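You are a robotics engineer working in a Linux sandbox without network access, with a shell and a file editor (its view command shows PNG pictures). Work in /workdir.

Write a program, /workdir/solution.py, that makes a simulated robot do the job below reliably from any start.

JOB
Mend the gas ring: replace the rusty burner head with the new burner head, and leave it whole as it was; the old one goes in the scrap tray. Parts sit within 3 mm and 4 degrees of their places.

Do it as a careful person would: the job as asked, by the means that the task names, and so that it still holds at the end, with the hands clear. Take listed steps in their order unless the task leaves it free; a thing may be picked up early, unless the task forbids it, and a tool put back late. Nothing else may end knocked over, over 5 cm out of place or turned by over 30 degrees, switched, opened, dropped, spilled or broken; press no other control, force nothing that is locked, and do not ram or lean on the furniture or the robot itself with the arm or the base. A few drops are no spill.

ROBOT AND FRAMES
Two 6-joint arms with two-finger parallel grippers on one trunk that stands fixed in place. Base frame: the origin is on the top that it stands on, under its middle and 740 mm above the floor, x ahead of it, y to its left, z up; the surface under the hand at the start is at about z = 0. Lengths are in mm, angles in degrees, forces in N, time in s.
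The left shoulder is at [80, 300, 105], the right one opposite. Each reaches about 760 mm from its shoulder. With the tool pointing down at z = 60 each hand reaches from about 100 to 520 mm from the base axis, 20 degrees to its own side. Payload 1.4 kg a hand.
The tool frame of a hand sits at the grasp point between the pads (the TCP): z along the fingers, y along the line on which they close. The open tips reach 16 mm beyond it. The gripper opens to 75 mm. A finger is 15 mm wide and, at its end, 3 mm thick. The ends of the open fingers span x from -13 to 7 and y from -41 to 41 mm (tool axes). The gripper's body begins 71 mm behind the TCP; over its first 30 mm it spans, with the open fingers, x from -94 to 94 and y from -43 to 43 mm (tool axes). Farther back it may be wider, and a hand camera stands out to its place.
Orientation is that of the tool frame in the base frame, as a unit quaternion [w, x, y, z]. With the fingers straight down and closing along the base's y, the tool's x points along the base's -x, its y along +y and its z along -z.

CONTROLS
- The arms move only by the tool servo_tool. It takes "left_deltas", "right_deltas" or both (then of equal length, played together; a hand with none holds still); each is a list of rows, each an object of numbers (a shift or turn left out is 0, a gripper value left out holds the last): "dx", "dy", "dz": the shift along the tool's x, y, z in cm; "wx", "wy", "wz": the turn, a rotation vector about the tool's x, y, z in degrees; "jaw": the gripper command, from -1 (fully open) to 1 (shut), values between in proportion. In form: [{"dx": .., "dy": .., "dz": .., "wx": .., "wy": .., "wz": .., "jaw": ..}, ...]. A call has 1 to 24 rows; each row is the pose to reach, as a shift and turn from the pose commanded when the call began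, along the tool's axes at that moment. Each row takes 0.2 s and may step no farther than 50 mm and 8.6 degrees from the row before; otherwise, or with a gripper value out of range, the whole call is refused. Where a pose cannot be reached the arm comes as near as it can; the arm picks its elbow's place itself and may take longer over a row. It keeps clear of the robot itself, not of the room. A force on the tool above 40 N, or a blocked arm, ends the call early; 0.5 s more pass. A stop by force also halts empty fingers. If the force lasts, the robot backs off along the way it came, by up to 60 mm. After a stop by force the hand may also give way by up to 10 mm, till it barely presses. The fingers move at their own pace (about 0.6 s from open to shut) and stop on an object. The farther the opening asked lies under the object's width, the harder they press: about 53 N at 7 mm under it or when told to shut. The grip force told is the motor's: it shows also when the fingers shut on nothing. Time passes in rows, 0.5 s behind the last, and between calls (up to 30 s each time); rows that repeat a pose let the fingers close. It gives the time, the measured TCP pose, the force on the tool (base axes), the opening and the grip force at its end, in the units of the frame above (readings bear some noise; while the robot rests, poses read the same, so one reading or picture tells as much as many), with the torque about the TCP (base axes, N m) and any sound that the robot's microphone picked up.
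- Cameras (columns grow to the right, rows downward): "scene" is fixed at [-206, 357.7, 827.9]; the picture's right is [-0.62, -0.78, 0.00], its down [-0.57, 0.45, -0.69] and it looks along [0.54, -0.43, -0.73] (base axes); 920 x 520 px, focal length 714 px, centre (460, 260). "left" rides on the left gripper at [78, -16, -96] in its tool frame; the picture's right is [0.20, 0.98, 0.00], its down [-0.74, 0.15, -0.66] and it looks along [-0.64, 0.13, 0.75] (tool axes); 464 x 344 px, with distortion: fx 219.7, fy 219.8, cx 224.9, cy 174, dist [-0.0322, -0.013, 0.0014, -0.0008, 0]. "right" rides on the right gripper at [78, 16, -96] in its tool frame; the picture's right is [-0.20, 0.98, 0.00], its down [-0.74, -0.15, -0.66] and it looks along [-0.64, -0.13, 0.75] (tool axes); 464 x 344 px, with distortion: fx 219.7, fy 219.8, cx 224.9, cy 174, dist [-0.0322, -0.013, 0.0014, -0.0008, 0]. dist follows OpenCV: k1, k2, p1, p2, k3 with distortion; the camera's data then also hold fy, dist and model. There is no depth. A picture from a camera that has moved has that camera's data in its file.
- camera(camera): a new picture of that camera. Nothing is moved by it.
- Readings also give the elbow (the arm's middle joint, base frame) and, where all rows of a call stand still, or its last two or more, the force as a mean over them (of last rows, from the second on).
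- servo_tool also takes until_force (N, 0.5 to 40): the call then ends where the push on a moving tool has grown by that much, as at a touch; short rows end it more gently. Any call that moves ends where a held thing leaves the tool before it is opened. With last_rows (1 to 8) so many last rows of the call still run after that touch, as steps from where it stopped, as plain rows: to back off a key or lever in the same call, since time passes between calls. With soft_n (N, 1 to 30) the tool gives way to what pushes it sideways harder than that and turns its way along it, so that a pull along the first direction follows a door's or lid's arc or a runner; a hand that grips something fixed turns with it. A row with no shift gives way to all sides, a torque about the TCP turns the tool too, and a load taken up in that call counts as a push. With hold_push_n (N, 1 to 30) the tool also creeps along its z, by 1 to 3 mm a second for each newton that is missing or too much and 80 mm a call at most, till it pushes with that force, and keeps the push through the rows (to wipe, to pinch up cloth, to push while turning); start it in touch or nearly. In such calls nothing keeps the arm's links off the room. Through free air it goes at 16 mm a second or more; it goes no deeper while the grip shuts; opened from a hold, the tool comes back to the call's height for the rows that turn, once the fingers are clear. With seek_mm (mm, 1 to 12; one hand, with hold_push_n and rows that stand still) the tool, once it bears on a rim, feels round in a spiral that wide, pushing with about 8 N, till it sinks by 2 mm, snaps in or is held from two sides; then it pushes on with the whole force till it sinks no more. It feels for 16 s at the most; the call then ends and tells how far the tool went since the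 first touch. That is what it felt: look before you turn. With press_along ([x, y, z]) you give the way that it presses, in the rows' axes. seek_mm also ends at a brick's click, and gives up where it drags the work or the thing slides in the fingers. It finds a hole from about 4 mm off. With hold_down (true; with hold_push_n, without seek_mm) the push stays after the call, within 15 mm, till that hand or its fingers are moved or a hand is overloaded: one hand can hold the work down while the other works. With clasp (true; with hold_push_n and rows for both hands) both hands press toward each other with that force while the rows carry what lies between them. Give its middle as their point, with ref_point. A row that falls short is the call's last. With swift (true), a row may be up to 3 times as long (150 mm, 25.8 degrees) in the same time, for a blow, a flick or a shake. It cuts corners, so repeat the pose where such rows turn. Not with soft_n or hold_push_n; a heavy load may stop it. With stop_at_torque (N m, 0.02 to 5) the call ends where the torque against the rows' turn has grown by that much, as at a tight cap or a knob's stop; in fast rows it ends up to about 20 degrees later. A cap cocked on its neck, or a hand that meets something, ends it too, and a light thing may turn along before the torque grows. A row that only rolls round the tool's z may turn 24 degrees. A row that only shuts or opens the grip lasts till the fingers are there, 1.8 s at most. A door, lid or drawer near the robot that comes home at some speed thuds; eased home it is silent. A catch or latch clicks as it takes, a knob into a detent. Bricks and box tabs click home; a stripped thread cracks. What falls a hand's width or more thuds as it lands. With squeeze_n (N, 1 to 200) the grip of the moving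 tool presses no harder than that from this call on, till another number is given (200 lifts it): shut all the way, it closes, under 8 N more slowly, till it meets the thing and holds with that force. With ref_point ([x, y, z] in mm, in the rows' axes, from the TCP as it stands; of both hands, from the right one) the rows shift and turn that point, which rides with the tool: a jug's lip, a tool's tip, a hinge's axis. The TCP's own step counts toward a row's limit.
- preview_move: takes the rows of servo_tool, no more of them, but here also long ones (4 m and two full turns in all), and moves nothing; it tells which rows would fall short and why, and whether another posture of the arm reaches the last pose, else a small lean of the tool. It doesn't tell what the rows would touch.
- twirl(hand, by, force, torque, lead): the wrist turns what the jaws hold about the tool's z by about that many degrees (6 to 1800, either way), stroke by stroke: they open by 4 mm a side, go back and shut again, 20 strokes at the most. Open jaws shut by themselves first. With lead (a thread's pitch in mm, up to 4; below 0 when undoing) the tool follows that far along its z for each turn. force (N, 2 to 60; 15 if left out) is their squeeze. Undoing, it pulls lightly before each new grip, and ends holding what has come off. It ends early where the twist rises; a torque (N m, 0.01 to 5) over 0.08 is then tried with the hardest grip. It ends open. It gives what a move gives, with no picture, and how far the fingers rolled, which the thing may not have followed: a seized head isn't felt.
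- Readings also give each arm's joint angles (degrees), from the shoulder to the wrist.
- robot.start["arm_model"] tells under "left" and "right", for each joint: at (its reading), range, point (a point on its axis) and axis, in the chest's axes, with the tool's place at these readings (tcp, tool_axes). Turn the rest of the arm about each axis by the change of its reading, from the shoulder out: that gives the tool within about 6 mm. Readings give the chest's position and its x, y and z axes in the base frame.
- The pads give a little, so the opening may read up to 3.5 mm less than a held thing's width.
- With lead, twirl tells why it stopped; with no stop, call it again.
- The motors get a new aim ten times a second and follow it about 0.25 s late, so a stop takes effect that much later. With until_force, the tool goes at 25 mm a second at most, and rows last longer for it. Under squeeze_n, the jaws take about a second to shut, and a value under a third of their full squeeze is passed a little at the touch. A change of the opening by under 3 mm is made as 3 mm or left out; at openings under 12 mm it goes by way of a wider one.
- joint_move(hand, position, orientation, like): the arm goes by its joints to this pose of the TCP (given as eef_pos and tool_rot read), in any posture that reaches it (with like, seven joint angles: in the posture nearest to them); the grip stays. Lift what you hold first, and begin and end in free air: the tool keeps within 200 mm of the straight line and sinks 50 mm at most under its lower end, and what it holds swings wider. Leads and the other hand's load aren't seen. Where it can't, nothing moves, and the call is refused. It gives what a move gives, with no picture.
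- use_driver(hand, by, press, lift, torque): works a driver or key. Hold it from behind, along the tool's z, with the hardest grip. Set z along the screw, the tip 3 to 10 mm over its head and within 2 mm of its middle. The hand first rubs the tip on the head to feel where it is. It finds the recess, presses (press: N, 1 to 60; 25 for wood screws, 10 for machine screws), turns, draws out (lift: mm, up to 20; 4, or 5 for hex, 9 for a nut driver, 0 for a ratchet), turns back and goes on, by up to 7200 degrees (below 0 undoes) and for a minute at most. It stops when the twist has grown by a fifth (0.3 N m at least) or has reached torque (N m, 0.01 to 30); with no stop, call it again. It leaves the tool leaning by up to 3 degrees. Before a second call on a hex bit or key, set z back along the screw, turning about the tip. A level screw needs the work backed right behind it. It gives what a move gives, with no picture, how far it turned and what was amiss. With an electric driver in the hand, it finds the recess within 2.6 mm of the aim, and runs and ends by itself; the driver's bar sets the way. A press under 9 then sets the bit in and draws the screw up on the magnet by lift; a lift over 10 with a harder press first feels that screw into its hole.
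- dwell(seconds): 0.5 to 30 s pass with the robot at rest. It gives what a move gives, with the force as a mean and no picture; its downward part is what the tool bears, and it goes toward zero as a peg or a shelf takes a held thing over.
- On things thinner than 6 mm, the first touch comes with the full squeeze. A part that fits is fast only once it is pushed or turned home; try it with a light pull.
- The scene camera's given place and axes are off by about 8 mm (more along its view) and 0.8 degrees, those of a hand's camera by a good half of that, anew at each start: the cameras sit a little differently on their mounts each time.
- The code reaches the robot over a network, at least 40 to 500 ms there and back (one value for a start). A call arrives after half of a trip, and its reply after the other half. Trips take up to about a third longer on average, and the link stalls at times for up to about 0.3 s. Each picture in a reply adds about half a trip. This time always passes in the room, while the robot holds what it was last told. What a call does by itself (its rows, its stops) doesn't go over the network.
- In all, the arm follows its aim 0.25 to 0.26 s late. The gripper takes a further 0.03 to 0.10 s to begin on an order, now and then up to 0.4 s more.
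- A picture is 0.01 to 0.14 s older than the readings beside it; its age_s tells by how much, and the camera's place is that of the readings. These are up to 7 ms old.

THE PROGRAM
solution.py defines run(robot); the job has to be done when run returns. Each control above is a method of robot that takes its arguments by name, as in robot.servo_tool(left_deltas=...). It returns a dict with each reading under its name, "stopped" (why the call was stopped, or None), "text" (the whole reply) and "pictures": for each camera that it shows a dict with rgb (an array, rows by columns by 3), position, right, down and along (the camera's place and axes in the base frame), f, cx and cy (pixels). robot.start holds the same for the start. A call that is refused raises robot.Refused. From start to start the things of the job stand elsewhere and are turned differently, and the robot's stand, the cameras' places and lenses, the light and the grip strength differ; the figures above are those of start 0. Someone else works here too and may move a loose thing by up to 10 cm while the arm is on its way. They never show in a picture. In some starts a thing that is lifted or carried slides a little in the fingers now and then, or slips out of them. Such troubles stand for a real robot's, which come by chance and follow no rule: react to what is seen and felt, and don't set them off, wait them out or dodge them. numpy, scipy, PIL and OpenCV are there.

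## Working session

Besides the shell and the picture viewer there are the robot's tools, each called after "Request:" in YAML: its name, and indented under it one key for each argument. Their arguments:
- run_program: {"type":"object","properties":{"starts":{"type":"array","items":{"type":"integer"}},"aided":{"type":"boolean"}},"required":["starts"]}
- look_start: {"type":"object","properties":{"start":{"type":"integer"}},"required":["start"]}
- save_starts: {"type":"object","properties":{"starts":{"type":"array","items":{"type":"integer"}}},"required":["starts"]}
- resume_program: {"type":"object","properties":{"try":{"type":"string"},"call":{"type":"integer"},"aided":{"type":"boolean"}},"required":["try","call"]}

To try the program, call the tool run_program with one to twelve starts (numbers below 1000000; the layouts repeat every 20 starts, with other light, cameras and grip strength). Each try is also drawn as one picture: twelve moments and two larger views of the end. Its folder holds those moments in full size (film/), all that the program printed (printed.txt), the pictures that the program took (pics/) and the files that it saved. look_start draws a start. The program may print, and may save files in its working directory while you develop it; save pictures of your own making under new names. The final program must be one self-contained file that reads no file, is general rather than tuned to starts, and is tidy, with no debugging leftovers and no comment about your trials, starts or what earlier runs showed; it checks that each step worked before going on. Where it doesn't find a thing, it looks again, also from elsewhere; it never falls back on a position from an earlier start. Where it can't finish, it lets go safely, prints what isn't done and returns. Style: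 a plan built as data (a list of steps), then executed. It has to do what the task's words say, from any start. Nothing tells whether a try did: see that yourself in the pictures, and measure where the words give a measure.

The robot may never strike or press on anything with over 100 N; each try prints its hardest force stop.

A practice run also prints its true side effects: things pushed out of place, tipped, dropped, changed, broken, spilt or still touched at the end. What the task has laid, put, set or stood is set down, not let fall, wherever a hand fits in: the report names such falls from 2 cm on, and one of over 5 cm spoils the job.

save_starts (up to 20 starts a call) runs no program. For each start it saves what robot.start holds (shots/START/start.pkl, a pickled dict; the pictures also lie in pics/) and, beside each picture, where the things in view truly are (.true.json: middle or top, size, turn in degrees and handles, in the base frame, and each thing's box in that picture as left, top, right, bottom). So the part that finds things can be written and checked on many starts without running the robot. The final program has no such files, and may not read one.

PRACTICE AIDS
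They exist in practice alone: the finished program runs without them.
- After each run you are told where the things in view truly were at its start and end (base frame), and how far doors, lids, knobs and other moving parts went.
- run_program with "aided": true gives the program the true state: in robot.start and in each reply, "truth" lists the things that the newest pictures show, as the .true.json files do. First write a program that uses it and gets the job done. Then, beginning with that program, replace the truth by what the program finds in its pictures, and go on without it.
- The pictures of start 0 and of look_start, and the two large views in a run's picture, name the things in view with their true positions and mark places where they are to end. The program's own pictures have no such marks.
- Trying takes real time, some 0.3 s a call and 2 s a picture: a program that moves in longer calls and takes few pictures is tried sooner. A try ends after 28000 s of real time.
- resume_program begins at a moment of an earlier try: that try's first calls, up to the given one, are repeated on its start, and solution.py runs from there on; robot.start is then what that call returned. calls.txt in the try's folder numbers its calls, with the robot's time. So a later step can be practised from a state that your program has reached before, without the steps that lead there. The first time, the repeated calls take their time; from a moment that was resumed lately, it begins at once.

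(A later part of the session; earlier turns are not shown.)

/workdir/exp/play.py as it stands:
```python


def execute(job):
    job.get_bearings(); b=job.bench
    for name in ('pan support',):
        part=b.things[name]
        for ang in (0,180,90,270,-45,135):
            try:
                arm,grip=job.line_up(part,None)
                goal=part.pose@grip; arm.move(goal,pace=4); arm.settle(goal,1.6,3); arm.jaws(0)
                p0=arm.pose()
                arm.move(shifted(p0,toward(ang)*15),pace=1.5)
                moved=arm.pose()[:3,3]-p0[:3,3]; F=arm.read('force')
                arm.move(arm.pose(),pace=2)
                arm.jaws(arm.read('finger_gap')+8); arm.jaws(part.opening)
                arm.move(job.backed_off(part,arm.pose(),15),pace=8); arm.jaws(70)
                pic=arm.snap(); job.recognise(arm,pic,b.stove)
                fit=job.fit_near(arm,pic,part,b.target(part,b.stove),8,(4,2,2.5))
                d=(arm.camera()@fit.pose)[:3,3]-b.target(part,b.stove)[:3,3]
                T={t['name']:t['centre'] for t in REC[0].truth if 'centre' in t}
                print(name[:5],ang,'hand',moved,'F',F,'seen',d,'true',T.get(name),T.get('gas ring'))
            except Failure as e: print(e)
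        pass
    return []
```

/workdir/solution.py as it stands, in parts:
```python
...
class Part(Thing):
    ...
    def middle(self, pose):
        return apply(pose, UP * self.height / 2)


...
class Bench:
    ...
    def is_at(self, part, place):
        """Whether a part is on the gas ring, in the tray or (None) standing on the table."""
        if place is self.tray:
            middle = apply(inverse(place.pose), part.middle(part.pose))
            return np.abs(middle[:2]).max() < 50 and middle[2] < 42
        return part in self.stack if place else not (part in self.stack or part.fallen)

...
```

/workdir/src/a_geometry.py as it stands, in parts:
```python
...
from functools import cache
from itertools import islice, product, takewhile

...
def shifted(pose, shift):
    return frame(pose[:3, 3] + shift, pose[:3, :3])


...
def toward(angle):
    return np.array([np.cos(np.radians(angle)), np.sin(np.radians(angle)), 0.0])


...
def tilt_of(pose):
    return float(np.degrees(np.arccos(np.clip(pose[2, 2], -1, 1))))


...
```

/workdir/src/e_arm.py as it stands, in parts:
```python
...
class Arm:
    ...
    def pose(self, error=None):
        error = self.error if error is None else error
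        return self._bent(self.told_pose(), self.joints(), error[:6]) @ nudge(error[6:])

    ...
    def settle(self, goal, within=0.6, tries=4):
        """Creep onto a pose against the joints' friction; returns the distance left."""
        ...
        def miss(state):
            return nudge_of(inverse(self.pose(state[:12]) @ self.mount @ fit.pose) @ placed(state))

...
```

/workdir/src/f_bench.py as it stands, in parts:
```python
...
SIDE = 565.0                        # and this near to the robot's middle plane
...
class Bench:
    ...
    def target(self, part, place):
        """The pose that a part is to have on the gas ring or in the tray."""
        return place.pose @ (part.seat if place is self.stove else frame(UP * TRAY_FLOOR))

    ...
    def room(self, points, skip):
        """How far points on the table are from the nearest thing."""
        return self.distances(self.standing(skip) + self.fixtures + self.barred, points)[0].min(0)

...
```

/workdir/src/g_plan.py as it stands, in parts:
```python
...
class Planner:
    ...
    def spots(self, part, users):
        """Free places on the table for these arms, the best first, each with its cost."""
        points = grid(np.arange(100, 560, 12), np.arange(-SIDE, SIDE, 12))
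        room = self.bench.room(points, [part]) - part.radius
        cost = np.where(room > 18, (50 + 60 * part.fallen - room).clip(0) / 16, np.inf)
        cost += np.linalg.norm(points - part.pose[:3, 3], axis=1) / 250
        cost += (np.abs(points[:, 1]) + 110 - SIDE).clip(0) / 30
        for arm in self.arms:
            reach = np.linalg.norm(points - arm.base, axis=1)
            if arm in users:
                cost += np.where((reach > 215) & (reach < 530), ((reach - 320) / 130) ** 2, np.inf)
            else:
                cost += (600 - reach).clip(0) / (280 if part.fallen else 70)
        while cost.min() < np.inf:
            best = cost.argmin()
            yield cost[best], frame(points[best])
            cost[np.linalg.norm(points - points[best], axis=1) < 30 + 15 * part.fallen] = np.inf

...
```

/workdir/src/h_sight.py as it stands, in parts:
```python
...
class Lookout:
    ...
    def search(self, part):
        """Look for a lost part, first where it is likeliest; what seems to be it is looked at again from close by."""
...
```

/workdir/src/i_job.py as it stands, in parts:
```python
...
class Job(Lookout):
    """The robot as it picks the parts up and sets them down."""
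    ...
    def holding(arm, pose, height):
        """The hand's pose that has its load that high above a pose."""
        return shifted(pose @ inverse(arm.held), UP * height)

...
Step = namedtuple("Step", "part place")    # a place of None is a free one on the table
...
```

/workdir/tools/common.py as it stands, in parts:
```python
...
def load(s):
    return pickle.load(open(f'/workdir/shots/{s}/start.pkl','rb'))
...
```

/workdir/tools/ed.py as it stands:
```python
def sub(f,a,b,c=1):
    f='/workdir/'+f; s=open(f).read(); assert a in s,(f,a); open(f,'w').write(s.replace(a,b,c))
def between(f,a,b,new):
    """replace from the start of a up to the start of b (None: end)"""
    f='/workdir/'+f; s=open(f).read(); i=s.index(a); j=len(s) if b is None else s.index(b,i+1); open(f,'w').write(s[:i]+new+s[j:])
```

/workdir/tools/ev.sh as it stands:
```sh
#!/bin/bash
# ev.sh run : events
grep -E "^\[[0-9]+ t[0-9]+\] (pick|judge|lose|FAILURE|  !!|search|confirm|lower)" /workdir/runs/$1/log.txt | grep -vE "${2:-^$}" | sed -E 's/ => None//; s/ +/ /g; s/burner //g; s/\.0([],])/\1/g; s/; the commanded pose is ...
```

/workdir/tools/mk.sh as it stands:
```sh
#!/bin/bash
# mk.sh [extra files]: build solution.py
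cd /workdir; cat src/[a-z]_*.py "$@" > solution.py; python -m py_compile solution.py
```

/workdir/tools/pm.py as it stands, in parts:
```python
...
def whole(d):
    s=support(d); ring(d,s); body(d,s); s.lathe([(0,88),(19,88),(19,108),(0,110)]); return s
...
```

Request:
run_program:
  starts: [0]
  aided: true

```text
start 0: the program ran to its end; ended at 415 s after 286 calls; force stops 0; side effects: none; picture: runs/023_start0/film.png
truly, at the start (base frame, mm): gas ring middle [327.0, 173.0, 39.0], turned -85.0 degrees; new burner head middle [158.0, -84.0, 17.0], turned -86.0 degrees; flame ring middle [315.0, 172.0, 94.0], turned -85.0 degrees; burner cap middle [315.0, 172.0, 99.0], turned -85.0 degrees; pan support middle [315.0, 172.0, 93.0], turned -85.0 degrees; rusty burner head middle [315.0, 172.0, 79.0], turned -85.0 degrees; scrap tray top [378.0, -206.0, 4.0], turned 93.0 degrees; scrap tray middle [378.0, -206.0, 16.0], turned 93.0 degrees; gas ring knob middle [203.0, 103.0, 34.0], turned to 0.0 degrees (shut 0.0, open 90.0); leaflet middle [615.0, 8.0, 133.0], turned -85.0 degrees
truly, at the end (base frame, mm): gas ring middle [327.0, 173.0, 39.0], turned -85.0 degrees; new burner head middle [158.0, -84.0, 17.0], turned -86.0 degrees; burner cap middle [470.0, 338.0, 11.0], turned -34.0 degrees; pan support middle [338.0, 435.0, 31.0], turned -18.0 degrees; rusty burner head middle [315.0, 172.0, 79.0], turned -89.0 degrees; scrap tray top [378.0, -206.0, 4.0], turned 93.0 degrees; scrap tray middle [378.0, -206.0, 16.0], turned 93.0 degrees; gas ring knob middle [203.0, 103.0, 34.0], turned to 0.0 degrees (shut 0.0, open 90.0)
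truly, parts that move: gas ring knob turns from 0 (shut) to 90 (open) degrees: 0 at the start, 0 to 0 on the way, 0 at the end
pan s 0 hand [ 2.7 -0.1  0.3] F [-3.1, -0.1, 1.0] seen [0.9 0.2 0.5] true [318.0, 172.0, 93.0] [327.0, 173.0, 39.0]
pan s 135 hand [-3.4  3.3  0.3] F [1.6, -1.2, 2.2] seen [-1.8  1.5  0.8] true [314.0, 174.0, 93.0] [327.0, 173.0, 39.0]
pan s 250 hand [-1.6 -3.5  0.1] F [0.8, 1.4, 1.4] seen [-2.7 -0.3  1. ] true [313.0, 172.0, 93.0] [327.0, 173.0, 39.0]
burne 0 hand [1.9 0.9 0. ] F [-1.0, 0.1, 2.0] seen [ 0.5 -0.7  1.4] true [316.0, 172.0, 99.0] [327.0, 173.0, 39.0]
burne 135 hand [-1.   2.2  0.3] F [0.5, -2.0, 2.0] seen [-1.3  0.5  1.1] true [315.0, 173.0, 99.0] [327.0, 173.0, 39.0]
burne 250 hand [-1.4 -2.5  0.8] F [0.6, 1.3, 2.8] seen [-0.  -0.9  1.2] true [314.0, 171.0, 99.0] [327.0, 173.0, 39.0]
flame 0 hand [1.5 0.8 0.2] F [-3.4, 0.9, 3.2] seen [ 0.5 -0.5  1.1] true [317.0, 171.0, 94.0] [327.0, 173.0, 39.0]
flame 135 hand [-1.4  1.6 -0.1] F [1.7, -1.6, 1.4] seen [-0.6  1.2  1.1] true [316.0, 174.0, 94.0] [327.0, 173.0, 39.0]
flame 250 hand [-1.9 -3.9 -0.4] F [-0.5, 1.8, 1.4] seen [-0.  -1.4  1.1] true [316.0, 171.0, 94.0] [327.0, 173.0, 39.0]
rusty 0 hand [1.2 0.  0.4] F [-2.3, -0.2, 4.5] seen [0.1 0.2 0.7] true [316.0, 173.0, 79.0] [327.0, 173.0, 39.0]
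rusty 135 hand [-0.8  2.4  0.1] F [1.5, -1.5, 0.9] seen [-1.   0.9  1. ] true [315.0, 173.0, 79.0] [327.0, 173.0, 39.0]
rusty 250 hand [-1.2 -2.5  0.6] F [-0.2, 1.6, 1.5] seen [-1.3 -0.2  1.1] true [315.0, 172.0, 79.0] [327.0, 173.0, 39.0]
```

```bash
cd /workdir; sed -i "s/for name in ('pan support','burner cap','flame ring','rusty burner head'):/for name in ('pan support',):/; s/for ang in (0,135,250):/for ang in (0,180,90,270,-45,135):/; s/toward(ang)\*9/toward(ang)*15/; s/if name!='rusty burner head': job.carry(part,None)/pass/" exp/play.py; tools/mk.sh exp/dbg.py exp/play.py
```

```text
(no output)
```

Request:
run_program:
  starts: [2,9]
  aided: true

```text
start 2: the program ran to its end; ended at 205 s after 103 calls; force stops 0; side effects: none; picture: runs/024_start2/film.png
truly, at the start (base frame, mm): gas ring middle [356.0, 109.0, 39.0], turned -102.0 degrees; new burner head middle [392.0, -127.0, 17.0], turned -145.0 degrees; flame ring middle [344.0, 112.0, 94.0], turned -102.0 degrees; burner cap middle [344.0, 112.0, 99.0], turned -102.0 degrees; pan support middle [344.0, 112.0, 93.0], turned -102.0 degrees; rusty burner head middle [344.0, 112.0, 79.0], turned -102.0 degrees; scrap tray top [332.0, -348.0, 4.0], turned -57.0 degrees; scrap tray middle [332.0, -348.0, 16.0], turned -57.0 degrees; gas ring knob middle [217.0, 76.0, 34.0], turned to 0.0 degrees (shut 0.0, open 90.0); leaflet middle [637.0, 88.0, 133.0], turned -89.0 degrees
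truly, at the end (base frame, mm): gas ring middle [356.0, 109.0, 39.0], turned -102.0 degrees; new burner head middle [392.0, -127.0, 17.0], turned -145.0 degrees; flame ring middle [344.0, 112.0, 94.0], turned -102.0 degrees; burner cap middle [344.0, 112.0, 99.0], turned -102.0 degrees; pan support middle [343.0, 113.0, 93.0], turned -102.0 degrees; rusty burner head middle [344.0, 112.0, 79.0], turned -102.0 degrees; scrap tray top [332.0, -348.0, 4.0], turned -57.0 degrees; scrap tray middle [332.0, -348.0, 16.0], turned -57.0 degrees; gas ring knob middle [217.0, 76.0, 34.0], turned to 0.0 degrees (shut 0.0, open 90.0)
truly, parts that move: gas ring knob turns from 0 (shut) to 90 (open) degrees: 0 at the start, 0 to 0 on the way, 0 at the end
pan s 0 hand [4.2 0.7 2.4] F [-3.0, 0.2, 0.5] seen [1.7 0.8 0.5] true [347.0, 112.0, 93.0] [356.0, 109.0, 39.0]
pan s 180 hand [-7.2  1.   2. ] F [2.0, 0.2, 2.3] seen [-2.3 -0.4  0.7] true [342.0, 111.0, 93.0] [356.0, 109.0, 39.0]
pan s 90 hand [0.2 4.4 0.7] F [-0.2, -4.3, 4.1] seen [-0.3  2.3  0.7] true [344.0, 114.0, 93.0] [356.0, 109.0, 39.0]
pan s 270 hand [-0.3 -5.3  1.3] F [0.1, 3.1, 1.2] seen [-0.8 -1.8  0.3] true [344.0, 109.0, 93.0] [356.0, 109.0, 39.0]
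pan s -45 hand [ 2.1 -2.9  3.6] F [-2.6, 2.5, 2.1] seen [ 0.2 -0.3  0.5] true [345.0, 110.0, 93.0] [356.0, 109.0, 39.0]
pan s 135 hand [-4.2  6.   1.5] F [0.6, -2.4, 0.1] seen [-1.3  1.5  0.5] true [343.0, 113.0, 93.0] [356.0, 109.0, 39.0]

start 9: the program ran to its end; ended at 225 s after 104 calls; force stops 0; side effects: none; picture: runs/024_start9/film.png
truly, at the start (base frame, mm): gas ring middle [264.0, 97.0, 39.0], turned -107.0 degrees; new burner head middle [343.0, -162.0, 17.0], turned 147.0 degrees; flame ring middle [252.0, 100.0, 94.0], turned -107.0 degrees; burner cap middle [252.0, 100.0, 99.0], turned -107.0 degrees; pan support middle [252.0, 100.0, 93.0], turned -107.0 degrees; rusty burner head middle [252.0, 100.0, 79.0], turned -107.0 degrees; scrap tray top [373.0, -311.0, 4.0], turned -92.0 degrees; scrap tray middle [373.0, -311.0, 16.0], turned -92.0 degrees; gas ring knob middle [122.0, 76.0, 34.0], turned to 0.0 degrees (shut 0.0, open 90.0); leaflet middle [608.0, 0.0, 133.0], turned -85.0 degrees
truly, at the end (base frame, mm): gas ring middle [264.0, 97.0, 39.0], turned -107.0 degrees; new burner head middle [343.0, -162.0, 17.0], turned 147.0 degrees; flame ring middle [252.0, 100.0, 94.0], turned -107.0 degrees; burner cap middle [252.0, 100.0, 99.0], turned -107.0 degrees; pan support middle [252.0, 101.0, 93.0], turned -108.0 degrees; rusty burner head middle [252.0, 100.0, 79.0], turned -107.0 degrees; scrap tray top [373.0, -311.0, 4.0], turned -92.0 degrees; scrap tray middle [373.0, -311.0, 16.0], turned -92.0 degrees; gas ring knob middle [122.0, 76.0, 34.0], turned to 0.0 degrees (shut 0.0, open 90.0)
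truly, parts that move: gas ring knob turns from 0 (shut) to 90 (open) degrees: 0 at the start, 0 to 0 on the way, 0 at the end
pan s 0 hand [4.8 1.2 1.8] F [-3.8, 0.1, 1.7] seen [1.9 0.4 0.3] true [255.0, 100.0, 93.0] [264.0, 97.0, 39.0]
pan s 180 hand [-6.5 -0.3  2.4] F [1.7, -0.1, 1.5] seen [-2.1 -0.3  0.5] true [250.0, 99.0, 93.0] [264.0, 97.0, 39.0]
pan s 90 hand [0.4 6.2 1.6] F [-0.9, -2.2, 3.6] seen [1.2 1.5 0.2] true [254.0, 102.0, 93.0] [264.0, 97.0, 39.0]
pan s 270 hand [-1.5 -4.4  2. ] F [0.4, 4.6, 2.2] seen [-1.3 -1.1  0.9] true [252.0, 98.0, 93.0] [264.0, 97.0, 39.0]
pan s -45 hand [ 0.3 -1.6  0.2] F [-2.1, 2.8, 1.6] seen [ 0.4 -0.3  0.3] true [254.0, 99.0, 93.0] [264.0, 97.0, 39.0]
pan s 135 hand [-4.2  5.4  1.2] F [2.4, -1.7, 2.2] seen [-0.7  1.1  0.3] true [252.0, 101.0, 93.0] [264.0, 97.0, 39.0]
```

```bash
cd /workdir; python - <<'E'
import glob,re,numpy as np
np.set_printoptions(precision=1,suppress=True,linewidth=200)
R={}
for f in sorted(glob.glob('runs/01[6-9]*/log.txt')+glob.glob('runs/02[01]*/log.txt')):
    for l in open(f):
        m=re.search(r'\] judge (.*?) => None seated \[(.*?)\]',l)
        if m: R.setdefault(m[1],[]).append(np.array(m[2].split(),float))
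for k,v in R.items():
    A=np.array(v); top=lambda x:np.sort(x)[::-1][:6]
    print(k,len(A),'lat',top(np.hypot(A[:,0],A[:,1])),'z',top(abs(A[:,2])),'tilt',top(np.hypot(A[:,3],A[:,4])),'yaw',top(abs(A[:,5]))[:2])
E
grep -hE "judge .* FALLEN" runs/01[6-9]*/log.txt runs/02[01]*/log.txt | cut -c1-120 | head -40
```

```text
new burner head 53 lat [1.8 1.8 1.7 1.3 1.3 1.2] z [1.8 1.5 1.5 1.5 1.5 1.5] tilt [0.7 0.7 0.6 0.6 0.6 0.5] yaw [0. 0.]
flame ring 54 lat [2.  1.8 1.8 1.4 1.4 1.4] z [1.6 1.4 1.3 1.3 1.3 1.2] tilt [1.1 1.  0.9 0.9 0.7 0.6] yaw [0. 0.]
burner cap 53 lat [1.8 1.6 1.4 1.4 1.4 1.4] z [3.5 3.2 3.  2.9 2.8 2.7] tilt [5.2 4.8 4.7 4.5 4.5 4.4] yaw [0. 0.]
pan support 54 lat [2.  1.9 1.8 1.6 1.6 1.5] z [1.1 0.8 0.8 0.7 0.7 0.7] tilt [0.6 0.6 0.6 0.6 0.4 0.4] yaw [0.7 0.6]
rusty burner head 1 lat [0.5] z [0.6] tilt [0.5] yaw [0.]
[151 t244] judge rusty burner head => None FALLEN [ 398.1 -211.9   17.1] tilt 1 
[129 t197] judge rusty burner head => None FALLEN [ 449.  -300.6   16.7] tilt 1 
[138 t178] judge rusty burner head => None FALLEN [ 367.2 -353.6   17.3] tilt 2 
[499 t649] judge burner cap => None FALLEN [197.3 426.5  11. ] tilt 179 
[539 t732] judge burner cap => None FALLEN [216.7 -92.7  19.1] tilt 87 
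[121 t166] judge rusty burner head => None FALLEN [ 235.5 -417.7   17.1] tilt 1 
[144 t245] judge rusty burner head => None FALLEN [ 411.5 -188.4   16.6] tilt 0 
[120 t180] judge rusty burner head => None FALLEN [ 425.7 -352.2   17.7] tilt 3 
[123 t176] judge rusty burner head => None FALLEN [ 451.8 -238.4   17. ] tilt 1 
[133 t190] judge rusty burner head => None FALLEN [ 432.7 -240.7   16.9] tilt 1 
[125 t183] judge rusty burner head => None FALLEN [ 513.4 -412.7   16.7] tilt 1 
[125 t206] judge rusty burner head => None FALLEN [ 360.6 -314.    17.2] tilt 2 
[465 t1429] judge burner cap => None FALLEN [251.1 100.7 112.1] tilt 1 
[191 t291] judge rusty burner head => None FALLEN [ 430.3 -308.9   16.7] tilt 0 
[119 t185] judge rusty burner head => None FALLEN [ 441.1 -333.3   17. ] tilt 1 
[145 t217] judge rusty burner head => None FALLEN [ 252.5 -236.5   17.2] tilt 2 
[119 t170] judge rusty burner head => None FALLEN [ 489.1 -211.9   16.9] tilt 1 
[142 t216] judge new burner head => None FALLEN [ 318.5 -108.4   17.1] tilt 179 
[161 t256] judge new burner head => None FALLEN [ 305.4 -117.4   17. ] tilt 179 
[295 t678] judge new burner head => None FALLEN [ 266.1 -187.    31.2] tilt 66 
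[315 t726] judge new burner head => None FALLEN [ 265.6 -186.8   31.3] tilt 67 
[125 t178] judge rusty burner head => None FALLEN [ 456.2 -289.    16.8] tilt 1 
[230 t322] judge burner cap => None FALLEN [284.6  97.9 112.7] tilt 4 
[151 t249] judge rusty burner head => None FALLEN [ 478.6 -217.3   17.2] tilt 2 
[123 t186] judge rusty burner head => None FALLEN [ 513.4 -290.1   16.8] tilt 1 
[127 t168] judge rusty burner head => None FALLEN [ 446.2 -269.8   17.1] tilt 1 
[117 t187] judge rusty burner head => None FALLEN [ 485.8 -302.4   17. ] tilt 1 
[139 t232] judge rusty burner head => None FALLEN [ 332.8 -249.4   16.9] tilt 1 
[160 t243] judge rusty burner head => None FALLEN [ 394.9 -210.2   16.8] tilt 1 
[118 t166] judge rusty burner head => None FALLEN [ 447.5 -301.4   16.8] tilt 1 
[80 t133] judge flame ring => None FALLEN [319.8 178.   78.6] tilt 20 
[162 t255] judge rusty burner head => None FALLEN [ 351.7 -348.5   16.6] tilt 0 
[129 t193] judge rusty burner head => None FALLEN [ 226.9 -425.1   17.5] tilt 2 
[144 t234] judge rusty burner head => None FALLEN [ 410.4 -192.5   18. ] tilt 3 
[123 t185] judge rusty burner head => None FALLEN [ 451.7 -236.3   16.9] tilt 1 
[154 t249] judge rusty burner head => None FALLEN [ 431.  -239.9   16.6] tilt 0 
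[124 t186] judge rusty burner head => None FALLEN [ 505.5 -289.6   20.9] tilt 1 
[129 t198] judge rusty burner head => None FALLEN [ 510.4 -283.3   20.9] tilt 1 
[120 t165] judge rusty burner head => None FALLEN [ 431.1 -351.    21.4] tilt 2 
[126 t177] judge rusty burner head => None FALLEN [ 434.4 -355.4   21.1] tilt 1 
```

```bash
cd /workdir/tools; python - <<'E'
from ed import *
between('src/f_bench.py','''        slant = max(4.5, 160 / part.radius)
''','''        part.fallen, part.lost = not''','''        slant = 160 / part.radius    # the tilt at which its rim is about 3 mm off level
        seated = np.abs([np.hypot(*miss[:2, 3]) / 3, miss[2, 3] / 4.5, tilt_of(miss) / slant, askew / 3]).max() < 1
        on_table = abs(pose[2, 3]) < 12 and self.room(pose[None, :3, 3], [part])[0] > 0
        standing = on_table and tilt_of(pose) < max(6, slant + 1.5)
''')
E
cd ..; sed -n '/def judge/,/def is_at/p' src/f_bench.py; cat exp/inj.py exp/flip.py | head -40
cat > exp/ride.py <<'E'


# deliberately set the support down off-centre once, so that it rides on the lip
_aas=Job.aim_at_stove; _once=[1]
def _aim(s,arm,target):
    t=_aas(s,arm,target)
    if arm.load.name=='pan support' and _once[0]:
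        _once[0]=0; t=shifted(t,toward(RNG[0].uniform(0,360))*RNG[0].uniform(3.5,5.5)); arm.settle(s.holding(arm,t,16)); print('offset',(t-s.bench.target(arm.load,s.bench.stove))[:2,3])
    return t
Job.aim_at_stove=_aim
E
tools/mk.sh exp/dbg.py exp/ride.py
```

```text
    def judge(self, part, camera, seen):
        """Note a part as a camera has seen it: on its seat, standing on the table, or fallen."""
        self.unseat(part)
        pose = camera @ seen
        miss = inverse(self.target(part, self.stove)) @ pose
        askew = wrap(yaw_of(miss), part.period) if part.period else 0
        slant = 160 / part.radius    # the tilt at which its rim is about 3 mm off level
        seated = np.abs([np.hypot(*miss[:2, 3]) / 3, miss[2, 3] / 4.5, tilt_of(miss) / slant, askew / 3]).max() < 1
        on_table = abs(pose[2, 3]) < 12 and self.room(pose[None, :3, 3], [part])[0] > 0
        standing = on_table and tilt_of(pose) < max(6, slant + 1.5)
        part.fallen, part.lost = not (seated or standing), False
        if seated:
            self.stack = sorted([*self.stack, part], key=lambda member: member.seat[2, 3] + member.height)
            self.note(self.stove, self.stove.pose)
        else:
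            self.note(part, stood(pose) if standing else self.footing(part, camera, seen)[0])

    def is_at(self, part, place):
INJECT[:]=[0.02,3,()]
_mp2=make_plan; PH=[0,0]; _S=SETTINGS
def make_plan(job):
    global SETTINGS
    b=job.bench
    if PH[0]==0 and len(b.stack)>1: return _mp2(job)
    PH[0]=max(PH[0],1); PH[1]+=1
    if PH[0]==1:
        for p in (b.things['flame ring'],b.things['burner cap']):
            if tilt_of(p.pose)<150 and PH[1]<8:
                SETTINGS=((180,180,0),(165,180,3),(90,90,16),(100,90,19)); p.fallen=True; p.taken=None; _mp2(job); return [Step(p,None)]
        SETTINGS=_S; PH[0]=2; say('FLIPPED')
    return _mp2(job) if any(p.fallen for p in b.parts) else []
```

Request:
run_program:
  starts: [3,7,11,18]
  aided: true

```text
start 3: the program ran to its end; ended at 347 s after 237 calls; force stops 0; side effects: none; picture: runs/025_start3/film.png
truly, at the start (base frame, mm): gas ring middle [254.0, 80.0, 39.0], turned -123.0 degrees; new burner head middle [320.0, -236.0, 17.0], turned 112.0 degrees; flame ring middle [244.0, 87.0, 94.0], turned -123.0 degrees; burner cap middle [244.0, 87.0, 99.0], turned -123.0 degrees; pan support middle [244.0, 87.0, 93.0], turned -123.0 degrees; rusty burner head middle [244.0, 87.0, 79.0], turned -123.0 degrees; scrap tray top [239.0, -415.0, 4.0], turned -91.0 degrees; scrap tray middle [239.0, -415.0, 16.0], turned -91.0 degrees; leaflet middle [537.0, -48.0, 133.0], turned -91.0 degrees; gas ring knob middle [112.0, 100.0, 34.0], turned to 0.0 degrees (shut 0.0, open 90.0)
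truly, at the end (base frame, mm): gas ring middle [254.0, 80.0, 39.0], turned -123.0 degrees; new burner head middle [244.0, 87.0, 79.0], turned 163.0 degrees; flame ring middle [243.0, 88.0, 94.0], turned -129.0 degrees; burner cap middle [243.0, 87.0, 99.0], turned -123.0 degrees; pan support middle [245.0, 88.0, 93.0], turned -123.0 degrees; rusty burner head middle [239.0, -416.0, 21.0], turned 98.0 degrees; scrap tray top [239.0, -415.0, 4.0], turned -91.0 degrees; scrap tray middle [239.0, -415.0, 16.0], turned -91.0 degrees; gas ring knob middle [112.0, 100.0, 34.0], turned to 0.0 degrees (shut 0.0, open 90.0); leaflet middle [537.0, -48.0, 133.0], turned -91.0 degrees
truly, parts that move: gas ring knob turns from 0 (shut) to 90 (open) degrees: 0 at the start, 0 to 0 on the way, 0 at the end
offset [3.8 2.7]

start 7: the program ran to its end; ended at 641 s after 414 calls; force stops 0; side effects: none; picture: runs/025_start7/film.png
truly, at the start (base frame, mm): gas ring middle [306.0, 121.0, 39.0], turned -123.0 degrees; new burner head middle [244.0, -164.0, 17.0], turned 121.0 degrees; flame ring middle [296.0, 128.0, 94.0], turned -123.0 degrees; burner cap middle [296.0, 128.0, 99.0], turned -123.0 degrees; pan support middle [296.0, 128.0, 93.0], turned -123.0 degrees; rusty burner head middle [296.0, 128.0, 79.0], turned -123.0 degrees; scrap tray top [423.0, -245.0, 4.0], turned -113.0 degrees; scrap tray middle [423.0, -245.0, 16.0], turned -113.0 degrees; gas ring knob middle [165.0, 142.0, 34.0], turned to 0.0 degrees (shut 0.0, open 90.0); leaflet middle [632.0, 70.0, 133.0], turned -89.0 degrees
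truly, at the end (base frame, mm): gas ring middle [306.0, 121.0, 39.0], turned -123.0 degrees; new burner head middle [297.0, 128.0, 79.0], turned 154.0 degrees; flame ring middle [297.0, 128.0, 94.0], turned 82.0 degrees; burner cap middle [297.0, 127.0, 99.0], turned -123.0 degrees; pan support middle [297.0, 130.0, 93.0], turned -123.0 degrees; rusty burner head middle [424.0, -246.0, 21.0], turned -175.0 degrees; scrap tray top [423.0, -245.0, 4.0], turned -113.0 degrees; scrap tray middle [423.0, -245.0, 16.0], turned -113.0 degrees; gas ring knob middle [165.0, 142.0, 34.0], turned to 0.0 degrees (shut 0.0, open 90.0)
truly, parts that move: gas ring knob turns from 0 (shut) to 90 (open) degrees: 0 at the start, 0 to 0 on the way, 0 at the end
Trouble: the left arm was stopped: stopped in row 12 (left hand): the held thing left the tool; the commanded pose is now the measured one.
Trouble: the fingers did not shut on the flame ring.
Trouble: the flame ring did not go down to its place.
Trouble: the right hand did not get where it was to go.
Trouble: the right arm was stopped: stopped in row 8 (right hand): the held thing left the tool; the commanded pose is now the measured one.
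Trouble: the fingers did not shut on the burner cap.
offset [1.8 4.5]

start 11: the program ran to its end; ended at 321 s after 243 calls; force stops 0; side effects: none; picture: runs/025_start11/film.png
truly, at the start (base frame, mm): gas ring middle [297.0, 107.0, 39.0], turned -31.0 degrees; new burner head middle [161.0, -125.0, 17.0], turned -87.0 degrees; flame ring middle [291.0, 97.0, 94.0], turned -31.0 degrees; burner cap middle [291.0, 97.0, 99.0], turned -31.0 degrees; pan support middle [291.0, 97.0, 93.0], turned -31.0 degrees; rusty burner head middle [291.0, 97.0, 79.0], turned -31.0 degrees; scrap tray top [434.0, -329.0, 4.0], turned -104.0 degrees; scrap tray middle [434.0, -329.0, 16.0], turned -104.0 degrees; gas ring knob middle [282.0, -35.0, 34.0], turned to 0.0 degrees (shut 0.0, open 90.0); leaflet middle [608.0, -2.0, 133.0], turned -81.0 degrees
truly, at the end (base frame, mm): gas ring middle [297.0, 107.0, 39.0], turned -31.0 degrees; new burner head middle [291.0, 96.0, 79.0], turned -72.0 degrees; flame ring middle [290.0, 95.0, 94.0], turned -38.0 degrees; burner cap middle [290.0, 96.0, 99.0], turned -29.0 degrees; pan support middle [289.0, 96.0, 93.0], turned -30.0 degrees; rusty burner head middle [435.0, -329.0, 21.0], turned -95.0 degrees; scrap tray top [434.0, -329.0, 4.0], turned -104.0 degrees; scrap tray middle [434.0, -329.0, 16.0], turned -104.0 degrees
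truly, parts that move: gas ring knob turns from 0 (shut) to 90 (open) degrees: 0 at the start, 0 to 0 on the way, 0 at the end
offset [-5.  -0.2]

start 18: the program ran to its end; ended at 325 s after 230 calls; force stops 0; side effects: none; picture: runs/025_start18/film.png
truly, at the start (base frame, mm): gas ring middle [247.0, 17.0, 39.0], turned -110.0 degrees; new burner head middle [279.0, -221.0, 17.0], turned -133.0 degrees; flame ring middle [236.0, 21.0, 94.0], turned -110.0 degrees; burner cap middle [236.0, 21.0, 99.0], turned -110.0 degrees; pan support middle [236.0, 21.0, 93.0], turned -110.0 degrees; rusty burner head middle [236.0, 21.0, 79.0], turned -110.0 degrees; scrap tray top [481.0, -292.0, 4.0], turned -116.0 degrees; scrap tray middle [481.0, -292.0, 16.0], turned -116.0 degrees; leaflet middle [612.0, 151.0, 133.0], turned -95.0 degrees; gas ring knob middle [104.0, 6.0, 34.0], turned to 0.0 degrees (shut 0.0, open 90.0)
truly, at the end (base frame, mm): gas ring middle [247.0, 17.0, 39.0], turned -110.0 degrees; new burner head middle [236.0, 21.0, 79.0], turned -68.0 degrees; flame ring middle [235.0, 21.0, 94.0], turned -103.0 degrees; burner cap middle [236.0, 21.0, 99.0], turned -111.0 degrees; pan support middle [234.0, 21.0, 93.0], turned -110.0 degrees; rusty burner head middle [481.0, -296.0, 21.0], turned -169.0 degrees; scrap tray top [481.0, -292.0, 4.0], turned -116.0 degrees; scrap tray middle [481.0, -292.0, 16.0], turned -116.0 degrees; leaflet middle [612.0, 151.0, 133.0], turned -95.0 degrees; gas ring knob middle [104.0, 6.0, 34.0], turned to 0.0 degrees (shut 0.0, open 90.0)
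truly, parts that move: gas ring knob turns from 0 (shut) to 90 (open) degrees: 0 at the start, 0 to 0 on the way, 0 at the end
offset [-3.1  1.9]
```

```bash
cd /workdir; W=200 tools/ev.sh 025_start7 | sed -n '5,42p'
```

```text
[47 t80] lower left [460. 251. 0.] yaw-94.1 tilt0.0 => 0.42 at [458.9 251.6 30.6] F[-0.5, -0.6, 1.1] gap 36.5
[54 t86] judge cap standing [459.6 252.1 11. ] tilt 1 truth [462, 250, 11] yaw -94.0 tilt 0 z [0, 22]
[65 t99] pick flame ring None => left 
[67 t103] !! servo_tool stopped in row 12 (left hand): the held thing left the tool {}
[67 t103] FAILURE in go the left arm was stopped: stopped in row 12 (left hand): the held thing left the tool
[67 t103] lose flame ring [279.9 331. 79.2] yaw-83.1 tilt0.5 
[74 t118] judge flame ring FALLEN [239.1 339.9 8.3] tilt 179 
[74 t118] confirm flame ring => True 
[74 t118] search flame ring 
[86 t145] lose flame ring [239.7 332.7 22.5] yaw31.3 tilt178.5 
[88 t148] FAILURE in pick the fingers did not shut on the flame ring
[94 t165] judge flame ring FALLEN [231.6 350.4 8.3] tilt 179 truth [237, 347, 8] yaw 106.0 tilt 180 z [0, 15]
[94 t165] confirm flame ring => True 
[94 t165] search flame ring 
[106 t188] pick flame ring None => left 
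[109 t200] !! servo_tool None {'left hand out of reach, approached as far as the arm can': "row 19 (row 19: the arm would meet the robot's body; short by 6.0 mm and 1.0 degrees)"}
[111 t201] !! servo_tool None {'left hand out of reach, approached as far as the arm can': "row 1 (row 1: the arm would meet the robot's body; short by 8.0 mm and 1.0 degrees)"}
[112 t202] !! servo_tool None {'left hand out of reach, approached as far as the arm can': "row 1 (row 1: the arm would meet the robot's body; short by 7.0 mm and 1.0 degrees)"}
[113 t203] !! servo_tool None {'left hand out of reach, approached as far as the arm can': "row 1 (row 1: the arm would meet the robot's body; short by 7.0 mm and 1.0 degrees)"}
[114 t204] !! servo_tool None {'left hand out of reach, approached as far as the arm can': "row 1 (row 1: the arm would meet the robot's body; short by 7.0 mm and 1.0 degrees)"}
[115 t204] !! servo_tool None {'left hand out of reach, approached as far as the arm can': "row 1 (row 1: the arm would meet the robot's body; short by 4.0 mm and 0.0 degrees)"}
[117 t207] !! servo_tool None {'left hand out of reach, approached as far as the arm can': 'row 7 (row 7: joint 4 at its end (1 is at the shoulder); short by 5.0 mm and 0.0 degrees)'}
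[117 t207] lower left [ 92.5 -109.7 40. ] yaw5.6 tilt90.0 => 72.12 at [ 94.3 -118.7 144.6] F[-0.1, -1.3, -1.3] gap 15.3
[118 t208] !! servo_tool None {'left hand out of reach, approached as far as the arm can': 'row 2 (row 2: joint 4 at its end (1 is at the shoulder); short by 7.0 mm and 0.0 degrees)'}
[118 t208] FAILURE in put the flame ring did not go down to its place
[124 t219] lower left [430.9 -66.3 40.8] yaw-55.5 tilt100.0 => 5.90 at [444. -76.9 75.8] F[0.2, -3.5, -1.3] gap 15.3
[130 t225] lose flame ring [430.9 -66.3 46.7] yaw-55.5 tilt100.0 
[136 t246] judge flame ring FALLEN [467. -28. 8.4] tilt 179 truth [466, -32, 8] yaw 43.0 tilt 180 z [0, 15]
[136 t246] confirm flame ring => True 
[136 t246] search flame ring 
[150 t272] pick flame ring None => right 
[159 t286] lower right [ 259.9 -414.6 40. ] yaw148.3 tilt90.0 => 3.23 at [ 289.3 -426.5 55.4] F[0.2, -0.3, -1.4] gap 15.3
[165 t293] judge flame ring FALLEN [ 259.4 -423.7 40.2] tilt 89 truth [257, -421, 39] yaw 143.0 tilt 90 z [-8, 86]
[168 t299] !! servo_tool None {'right hand out of reach, approached as far as the arm can': 'row 13 (row 13: joint 4 at its end (1 is at the shoulder); short by 1.0 mm and 6.0 degrees)'}
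[169 t300] !! servo_tool None {'right hand out of reach, approached as far as the arm can': 'row 3 (row 3: joint 4 at its end (1 is at the shoulder); short by 2.0 mm and 3.0 degrees)'}
[170 t301] !! servo_tool None {'right hand out of reach, approached as far as the arm can': 'row 3 (row 3: joint 4 at its end (1 is at the shoulder); short by 3.0 mm and 3.0 degrees)'}
[170 t301] FAILURE in go the right hand did not get where it was to go
[184 t324] pick flame ring None => right 
```

```bash
cd /workdir; awk -F'[][ ]' '$2>=74 && $2<=88' runs/025_start7/log.txt | grep -vE "fit_near|spot|plan " | sed -E 's/ +/ /g' | cut -c1-235 | tail -17; echo; W=170 tools/ev.sh 025_start7 '!!' | grep -n "cap" | sed -n '3,22p'
```

```text
[74 t118] confirm flame ring => True 
[74 t118] search flame ring => None 
[74 t118] next_leg flame ring None left,right => Leg(33.8 left lean 140 -> [155.3 -83.3] tilt 90) 
[75 t128] jaws 50 => 49.60 at [218.9 352.6 73. ] F[0.9, -0.7, -0.3] gap 49.6
[77 t135] go left [199.6 372.2 58.9] yaw-78.3 tilt141.2 => None at [198.8 372.8 58.9] F[0.8, 0.6, -0.7] gap 49.6
[78 t135] recognise left flame ring => True Fit(0.87 n190 w111) [237.6 335.5 16.1] yaw30.8 tilt177.9 resid [-0. 0. 0.1 -0.1 0. -0.8] 
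[78 t135] next_leg flame ring None left => Leg(34.0 left lean 140 -> [155.3 -83.3] tilt 90) 
[79 t139] jaws 28 => 27.50 at [198.8 372. 59.3] F[0.5, -0.1, -0.3] gap 27.5
[80 t140] go left [201.7 355.1 42.9] yaw-77.8 tilt141.1 => None at [200.8 355.1 48.6] F[-0.8, 0.0, 0.1] gap 27.5
[81 t140] settle [201.7 355.1 42.9] yaw-77.8 tilt141.1 1.50 => 1.19 
[82 t140] recognise left flame ring => True Fit(0.91 n181 w144) [237.8 334.6 16.1] yaw30.6 tilt178.1 resid [-0. -0. 0. -0. 0. -0.1] 
[82 t140] line_up flame ring None => left,[-27.5 -19. -3.8] yaw110.0 tilt40.0 
[86 t145] settle [204.6 336.9 21. ] yaw-78.0 tilt140.9 1.60 3 => 6.58 
[86 t145] lose flame ring [239.7 332.7 22.5] yaw31.3 tilt178.5 => None 
[87 t146] jaws 28 => 27.50 at [206.4 334.7 27.1] F[-0.6, 4.8, 16.3] gap 27.5
[88 t148] let_go left => None 
[88 t148] FAILURE in pick the fingers did not shut on the flame ring

51:[344 t539] lose cap [463.7 250.5 6.1] yaw-94.0 tilt0.5 
52:[346 t541] FAILURE in pick the fingers did not shut on the cap
53:[352 t557] judge cap standing [466.4 248. 11. ] tilt 1 truth [462, 248, 11] yaw -94.0 tilt 0 z [0, 22]
54:[352 t557] confirm cap => True 
55:[352 t557] search cap 
56:[365 t580] pick cap gas ring => left 
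58:[382 t597] judge cap seated [0.2 1.5 0.7 2.3 0.3 0. ] tilt 2 truth [297, 127, 99] yaw -123.0 tilt 0 z [88, 110]
```

```bash
cd /workdir; awk -F'[][ ]' '$2>=330 && $2<=346' runs/025_start7/log.txt | grep -vE "fit_near|spot|plan " | sed -E 's/ +/ /g' | cut -c1-255 | tail -14; grep -c "did not shut" runs/01[6-9]*/log.txt runs/02[01]*/log.txt | grep -v ":0"
```

```text
[333 t526] jaws 50 => 49.60 at [273.5 107.6 143.7] F[-0.4, 0.3, -0.3] gap 49.6
[334 t529] go left [459. 252.2 68.7] yaw173.3 tilt172.0 => None at [459.8 252.8 81.1] F[1.4, -0.1, -0.3] gap 49.6
[335 t529] recognise left burner cap => True Fit(0.95 n94 w54) [463.2 252. -0. ] yaw-94.1 tilt0.0 resid [-0.5 2.6 -4.7 0.2 1.2 -0. ] truth [462.0, 250.0, 11.0] yaw -94.0 tilt 0 z [0.0, 22.0]
[335 t529] next_leg burner cap gas ring left => Leg(0.8 left lean 8 -> gas ring tilt 0) 
[336 t530] jaws 50 => 49.60 at [459.8 253. 81.2] F[0.0, -1.0, 0.0] gap 49.6
[338 t533] settle [462.5 252.1 46.7] yaw173.3 tilt172.0 1.50 => 1.46 
[339 t533] recognise left burner cap => True Fit(0.92 n95 w59) [462.1 251. -0. ] yaw-94.1 tilt0.0 resid [-0.4 2.4 -3.5 -0.1 1.2 -0.1] truth [462.0, 250.0, 11.0] yaw -94.0 tilt 0 z [0.0, 22.0]
[339 t533] line_up burner cap gas ring => left,[-0. -0.7 30.2] yaw-92.6 tilt172.0 
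[343 t537] settle [461.4 251.1 30.2] yaw173.3 tilt172.0 1.60 3 => 3.23 
[344 t539] jaws 0 => 0.00 at [462.8 250.7 36.2] F[-0.5, -0.5, -0.2] gap 0.0
[344 t539] lose burner cap [463.7 250.5 6.1] yaw-94.0 tilt0.5 => None 
[345 t540] jaws 50 => 50.40 at [463.4 251. 36.1] F[-0.5, 0.0, 0.4] gap 50.4
[346 t541] let_go left => None 
[346 t541] FAILURE in pick the fingers did not shut on the burner cap
runs/017_start49/log.txt:1
runs/017_start53/log.txt:1
```

```bash
cd /workdir/tools; export OMP_NUM_THREADS=1 OPENBLAS_NUM_THREADS=1; mkdir -p ../old/v7; cp ../src/*.py ../old/v7/
python - <<'E'
from ed import *
sub('src/g_plan.py','''        cost += (np.abs(points[:, 1]) + 110 - SIDE).clip(0) / 30
''','''        cost += (np.abs(points[:, 1]) + 110 - SIDE).clip(0) / 30
        if part.fallen:    # a hand that leans far needs room from the robot's trunk
            cost += (230 - np.linalg.norm(points, axis=1)).clip(0) / 10
''')
E
(SRC=old/v7 timeout 560 python simflip.py 0 20 '(1,6,2,1,6,5,1)' > /tmp/sf_old.txt 2>&1 &) ; timeout 560 python simflip.py 0 20 '(1,6,2,1,6,5,1)' > /tmp/sf_new.txt 2>&1; sleep 8; wc -l /tmp/sf_old.txt /tmp/sf_new.txt; grep -c FAIL /tmp/sf_old.txt /tmp/sf_new.txt; head -4 /tmp/sf_new.txt | cut -c1-220; for f in old new; do tr -cd '|' < /tmp/sf_$f.txt | wc -c; done
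```

```text
  20 /tmp/sf_old.txt
  20 /tmp/sf_new.txt
  40 total
/tmp/sf_old.txt:0
/tmp/sf_new.txt:0
 0  cap1 (435,327,0) |L 40 t100 l40/40 (508,395) |L 15 t15 l41/36 (340,-49) 5s
 1  cap6 (385,144,62) |R 33 t100 l40/41 (244,-181) |L 12 t15 l41/38 (172,-157) 9s
 2 ring2 (450,281,0) |L 32 t100 l40/57 (208,-133) |R 5 t0 l51/40 (208,-133) 7s
 3  cap1 (283,435,0) |L 34 t100 l40/43 (556,395) |L 12 t15 l36/45 (508,455) 4s
41
41
```

```bash
cd /workdir; tools/mk.sh; wc -l solution.py; awk 'length>120' solution.py | wc -l; grep -nE "open\(|pickle|truth|print\(|TODO|debug|start [0-9]|trial" solution.py | cut -c1-150; echo; grep -nE "^\s*#|  # " solution.py | grep -v -- "# --" | sed -E 's/^([0-9]+):.*# /\1 /' | cut -c1-130; echo; sed -n '/^# -* the plan/,$p' solution.py
```

```text
1786 solution.py
0
1770:            print(f"Trouble: {trouble}.")
1782:            print(f"Not done: the {arm.side} hand may not be clear, as {trouble}.")
1784:        print("Not done: the whole job, as its things were not found.")
1786:        print(f"Not done: the {part.name} is still to go to the {place.name if place else 'table'}.")

115 Colour channels as weights of red, green and blue; the last three are blind to the tan of a table.
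119 How an edge shows: (channel, sign of the step going outward; 0 for either sign).
231 Each has its origin on its axis, at the height of its underside.
328 score that a fit may have with nothing there
329 from which a thing counts as seen where it is expected
330 from which it does anywhere
331 and from which no better fit is sought
332 edge samples that have to be in view
420 A step of colour does not show before the thing itself. Before another dark one, only a lit top does, either way.
460 of the thing, in the camera's frame
461 share of the expected edge that is there
462 number of edge samples in view
463 information matrix of the pose, in the thing's axes
605 farther back, the elbow may meet the camera's mast
612 where the last two axes meet, in the tool's frame
614 Six joint offsets, then a nudge of the tool; and their covariance.
619 the part in the fingers, and its pose in the tool's frame
674 In the arm's plane, as complex numbers: up is real, ahead is imaginary.
751 never spread them inside something
797 where the fingertips bear, in the tool's frame
799 hands and parts stay this far from the axis of an arm's foot
800 and this near to the robot's middle plane
802 Colours as ranges of relative brightness, red over green and blue over green.
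808 A rounded box on its thing's floor, or only a wall of that shape.
810 The height on a part down to which the fingertips go, by how it is found.
822 its bulk
823 the turn after which it looks the same; 0 if it is round
825 how far off that pose may be
826 neither on its seat nor upright on the table
827 somewhere round that pose, if anywhere
843 its pose on the gas ring
844 how far it sinks over what locates it there
845 of the fingers, shut on it and clear of it
846 where the fingers take it: (x, y, the way they face)
847 how far the hand may well lean on it
849 the grip with which it was last taken
901 the parts that sit on the gas ring, from below
906 places on the table that turned out not to be bare
950 the tilt at which its rim is about 3 mm off level
1041 How a fallen part may be laid: its tilt as it is let go and as it comes to rest, and the cost of what is left to do.
1050 the tool's pose in the part's frame
1051 where the part goes; None for the table
1052 the part's pose there
1128 across the arm's way, the hand can lean either way
1150 a hand that leans far needs room from the robot's trunk
1218 Resting postures of an arm as (bearing, reach); each hides other places from the cameras.
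1220 Ways to hold a camera over a point: the hand's lean, how far beyond the point it stands, and the cost.
1257 One arch over all that is in the way, with no dips and no steep flanks.
1373 The leaflet stands at the back and faces the robot.
1461 known things count less
1734 the mended gas ring, from below
1736 tries for one and the same step or trouble
1738 a place of None is a free one on the table

# ---------------------------------------------------------------- the plan

WHOLE = ("new burner head", "flame ring", "burner cap", "pan support")    # the mended gas ring, from below
SCRAP = "rusty burner head"
PATIENCE = 10                                                             # tries for one and the same step or trouble

Step = namedtuple("Step", "part place")    # a place of None is a free one on the table


def make_plan(job):
    """The steps that are left, as the parts now stand."""
    bench = job.bench
    whole, scrap = [bench.things[name] for name in WHOLE], bench.things[SCRAP]
    right = len(list(takewhile(lambda pair: pair[0] is pair[1], zip(whole, bench.stack))))
    scrapped = bench.is_at(scrap, bench.tray)
    fallen = [part for part in bench.parts if part.fallen and not (part is scrap and scrapped)]
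    steps = ([Step(part, None) for part in sorted(fallen, key=lambda part: -part.middle(part.pose)[2])]
             + [Step(part, None) for part in reversed(bench.stack[right:]) if part is not scrap]
             + [Step(scrap, bench.tray)] * (not scrapped)
             + [Step(part, bench.stove) for part in whole[right:]])
    blocker = steps and job.planner.blocker(steps[0].part)
    return [Step(blocker, None), *steps] if blocker else steps


def execute(job):
    """Work off the plan, which is brought up to date after each carry; returns the steps that are left."""
    plan, tries = None, Counter()
    while max(tries.values(), default=0) < PATIENCE:
        try:
            if plan is None:
                job.get_bearings()
            job.recover()
            plan = make_plan(job)
            if not plan:
                break
            tries[plan[0]] += 1
            job.carry(*plan[0])
        except Failure as trouble:
            print(f"Trouble: {trouble}.")
            tries[str(trouble)] += 2
    return plan


def run(robot):
    job = Job(robot)
    left = execute(job)
    for arm in job.arms:
        try:
            job.withdraw(arm)
        except Failure as trouble:
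            print(f"Not done: the {arm.side} hand may not be clear, as {trouble}.")
    if left is None:
        print("Not done: the whole job, as its things were not found.")
    for part, place in left or ():
        print(f"Not done: the {part.name} is still to go to the {place.name if place else 'table'}.")
```

```bash
cd /workdir/tools; export OMP_NUM_THREADS=1 OPENBLAS_NUM_THREADS=1; python - <<'E'
from ed import *
sub('src/g_plan.py',"needs room from the robot's trunk","needs room from the camera's mast")
sub('src/a_geometry.py','from itertools import islice, product, takewhile','from itertools import islice, product')
between('src/i_job.py','''    right = len(list(takewhile''','''    blocker = steps and''','''    good = max(count for count in range(len(whole) + 1) if bench.stack[:count] == whole[:count])
    to_scrap = [] if bench.is_at(scrap, bench.tray) else [scrap]
    to_stand = sorted((part for part in whole + to_scrap if part.fallen), key=lambda part: -part.middle(part.pose)[2])
    to_take_off = [part for part in reversed(bench.stack[good:]) if part is not scrap]
    steps = [
        *(Step(part, None) for part in to_stand + to_take_off),
        *(Step(part, bench.tray) for part in to_scrap),
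        *(Step(part, bench.stove) for part in whole[good:]),
    ]
''')
E
timeout 300 python simplan.py 0 20 > /tmp/sp_new2.txt 2>&1; diff <(sed 's/[0-9.]*s$//' /tmp/sp_new.txt) <(sed 's/[0-9.]*s$//' /tmp/sp_new2.txt) | wc -l; grep -c make_plan simplan.py; cd ..; tools/mk.sh; awk 'length>120' solution.py | wc -l; mkdir -p old/v8; cp src/*.py old/v8/; md5sum solution.py
```

```text
0
0
0
02cd19818bb109e8cecd19df3afd902e  solution.py
```

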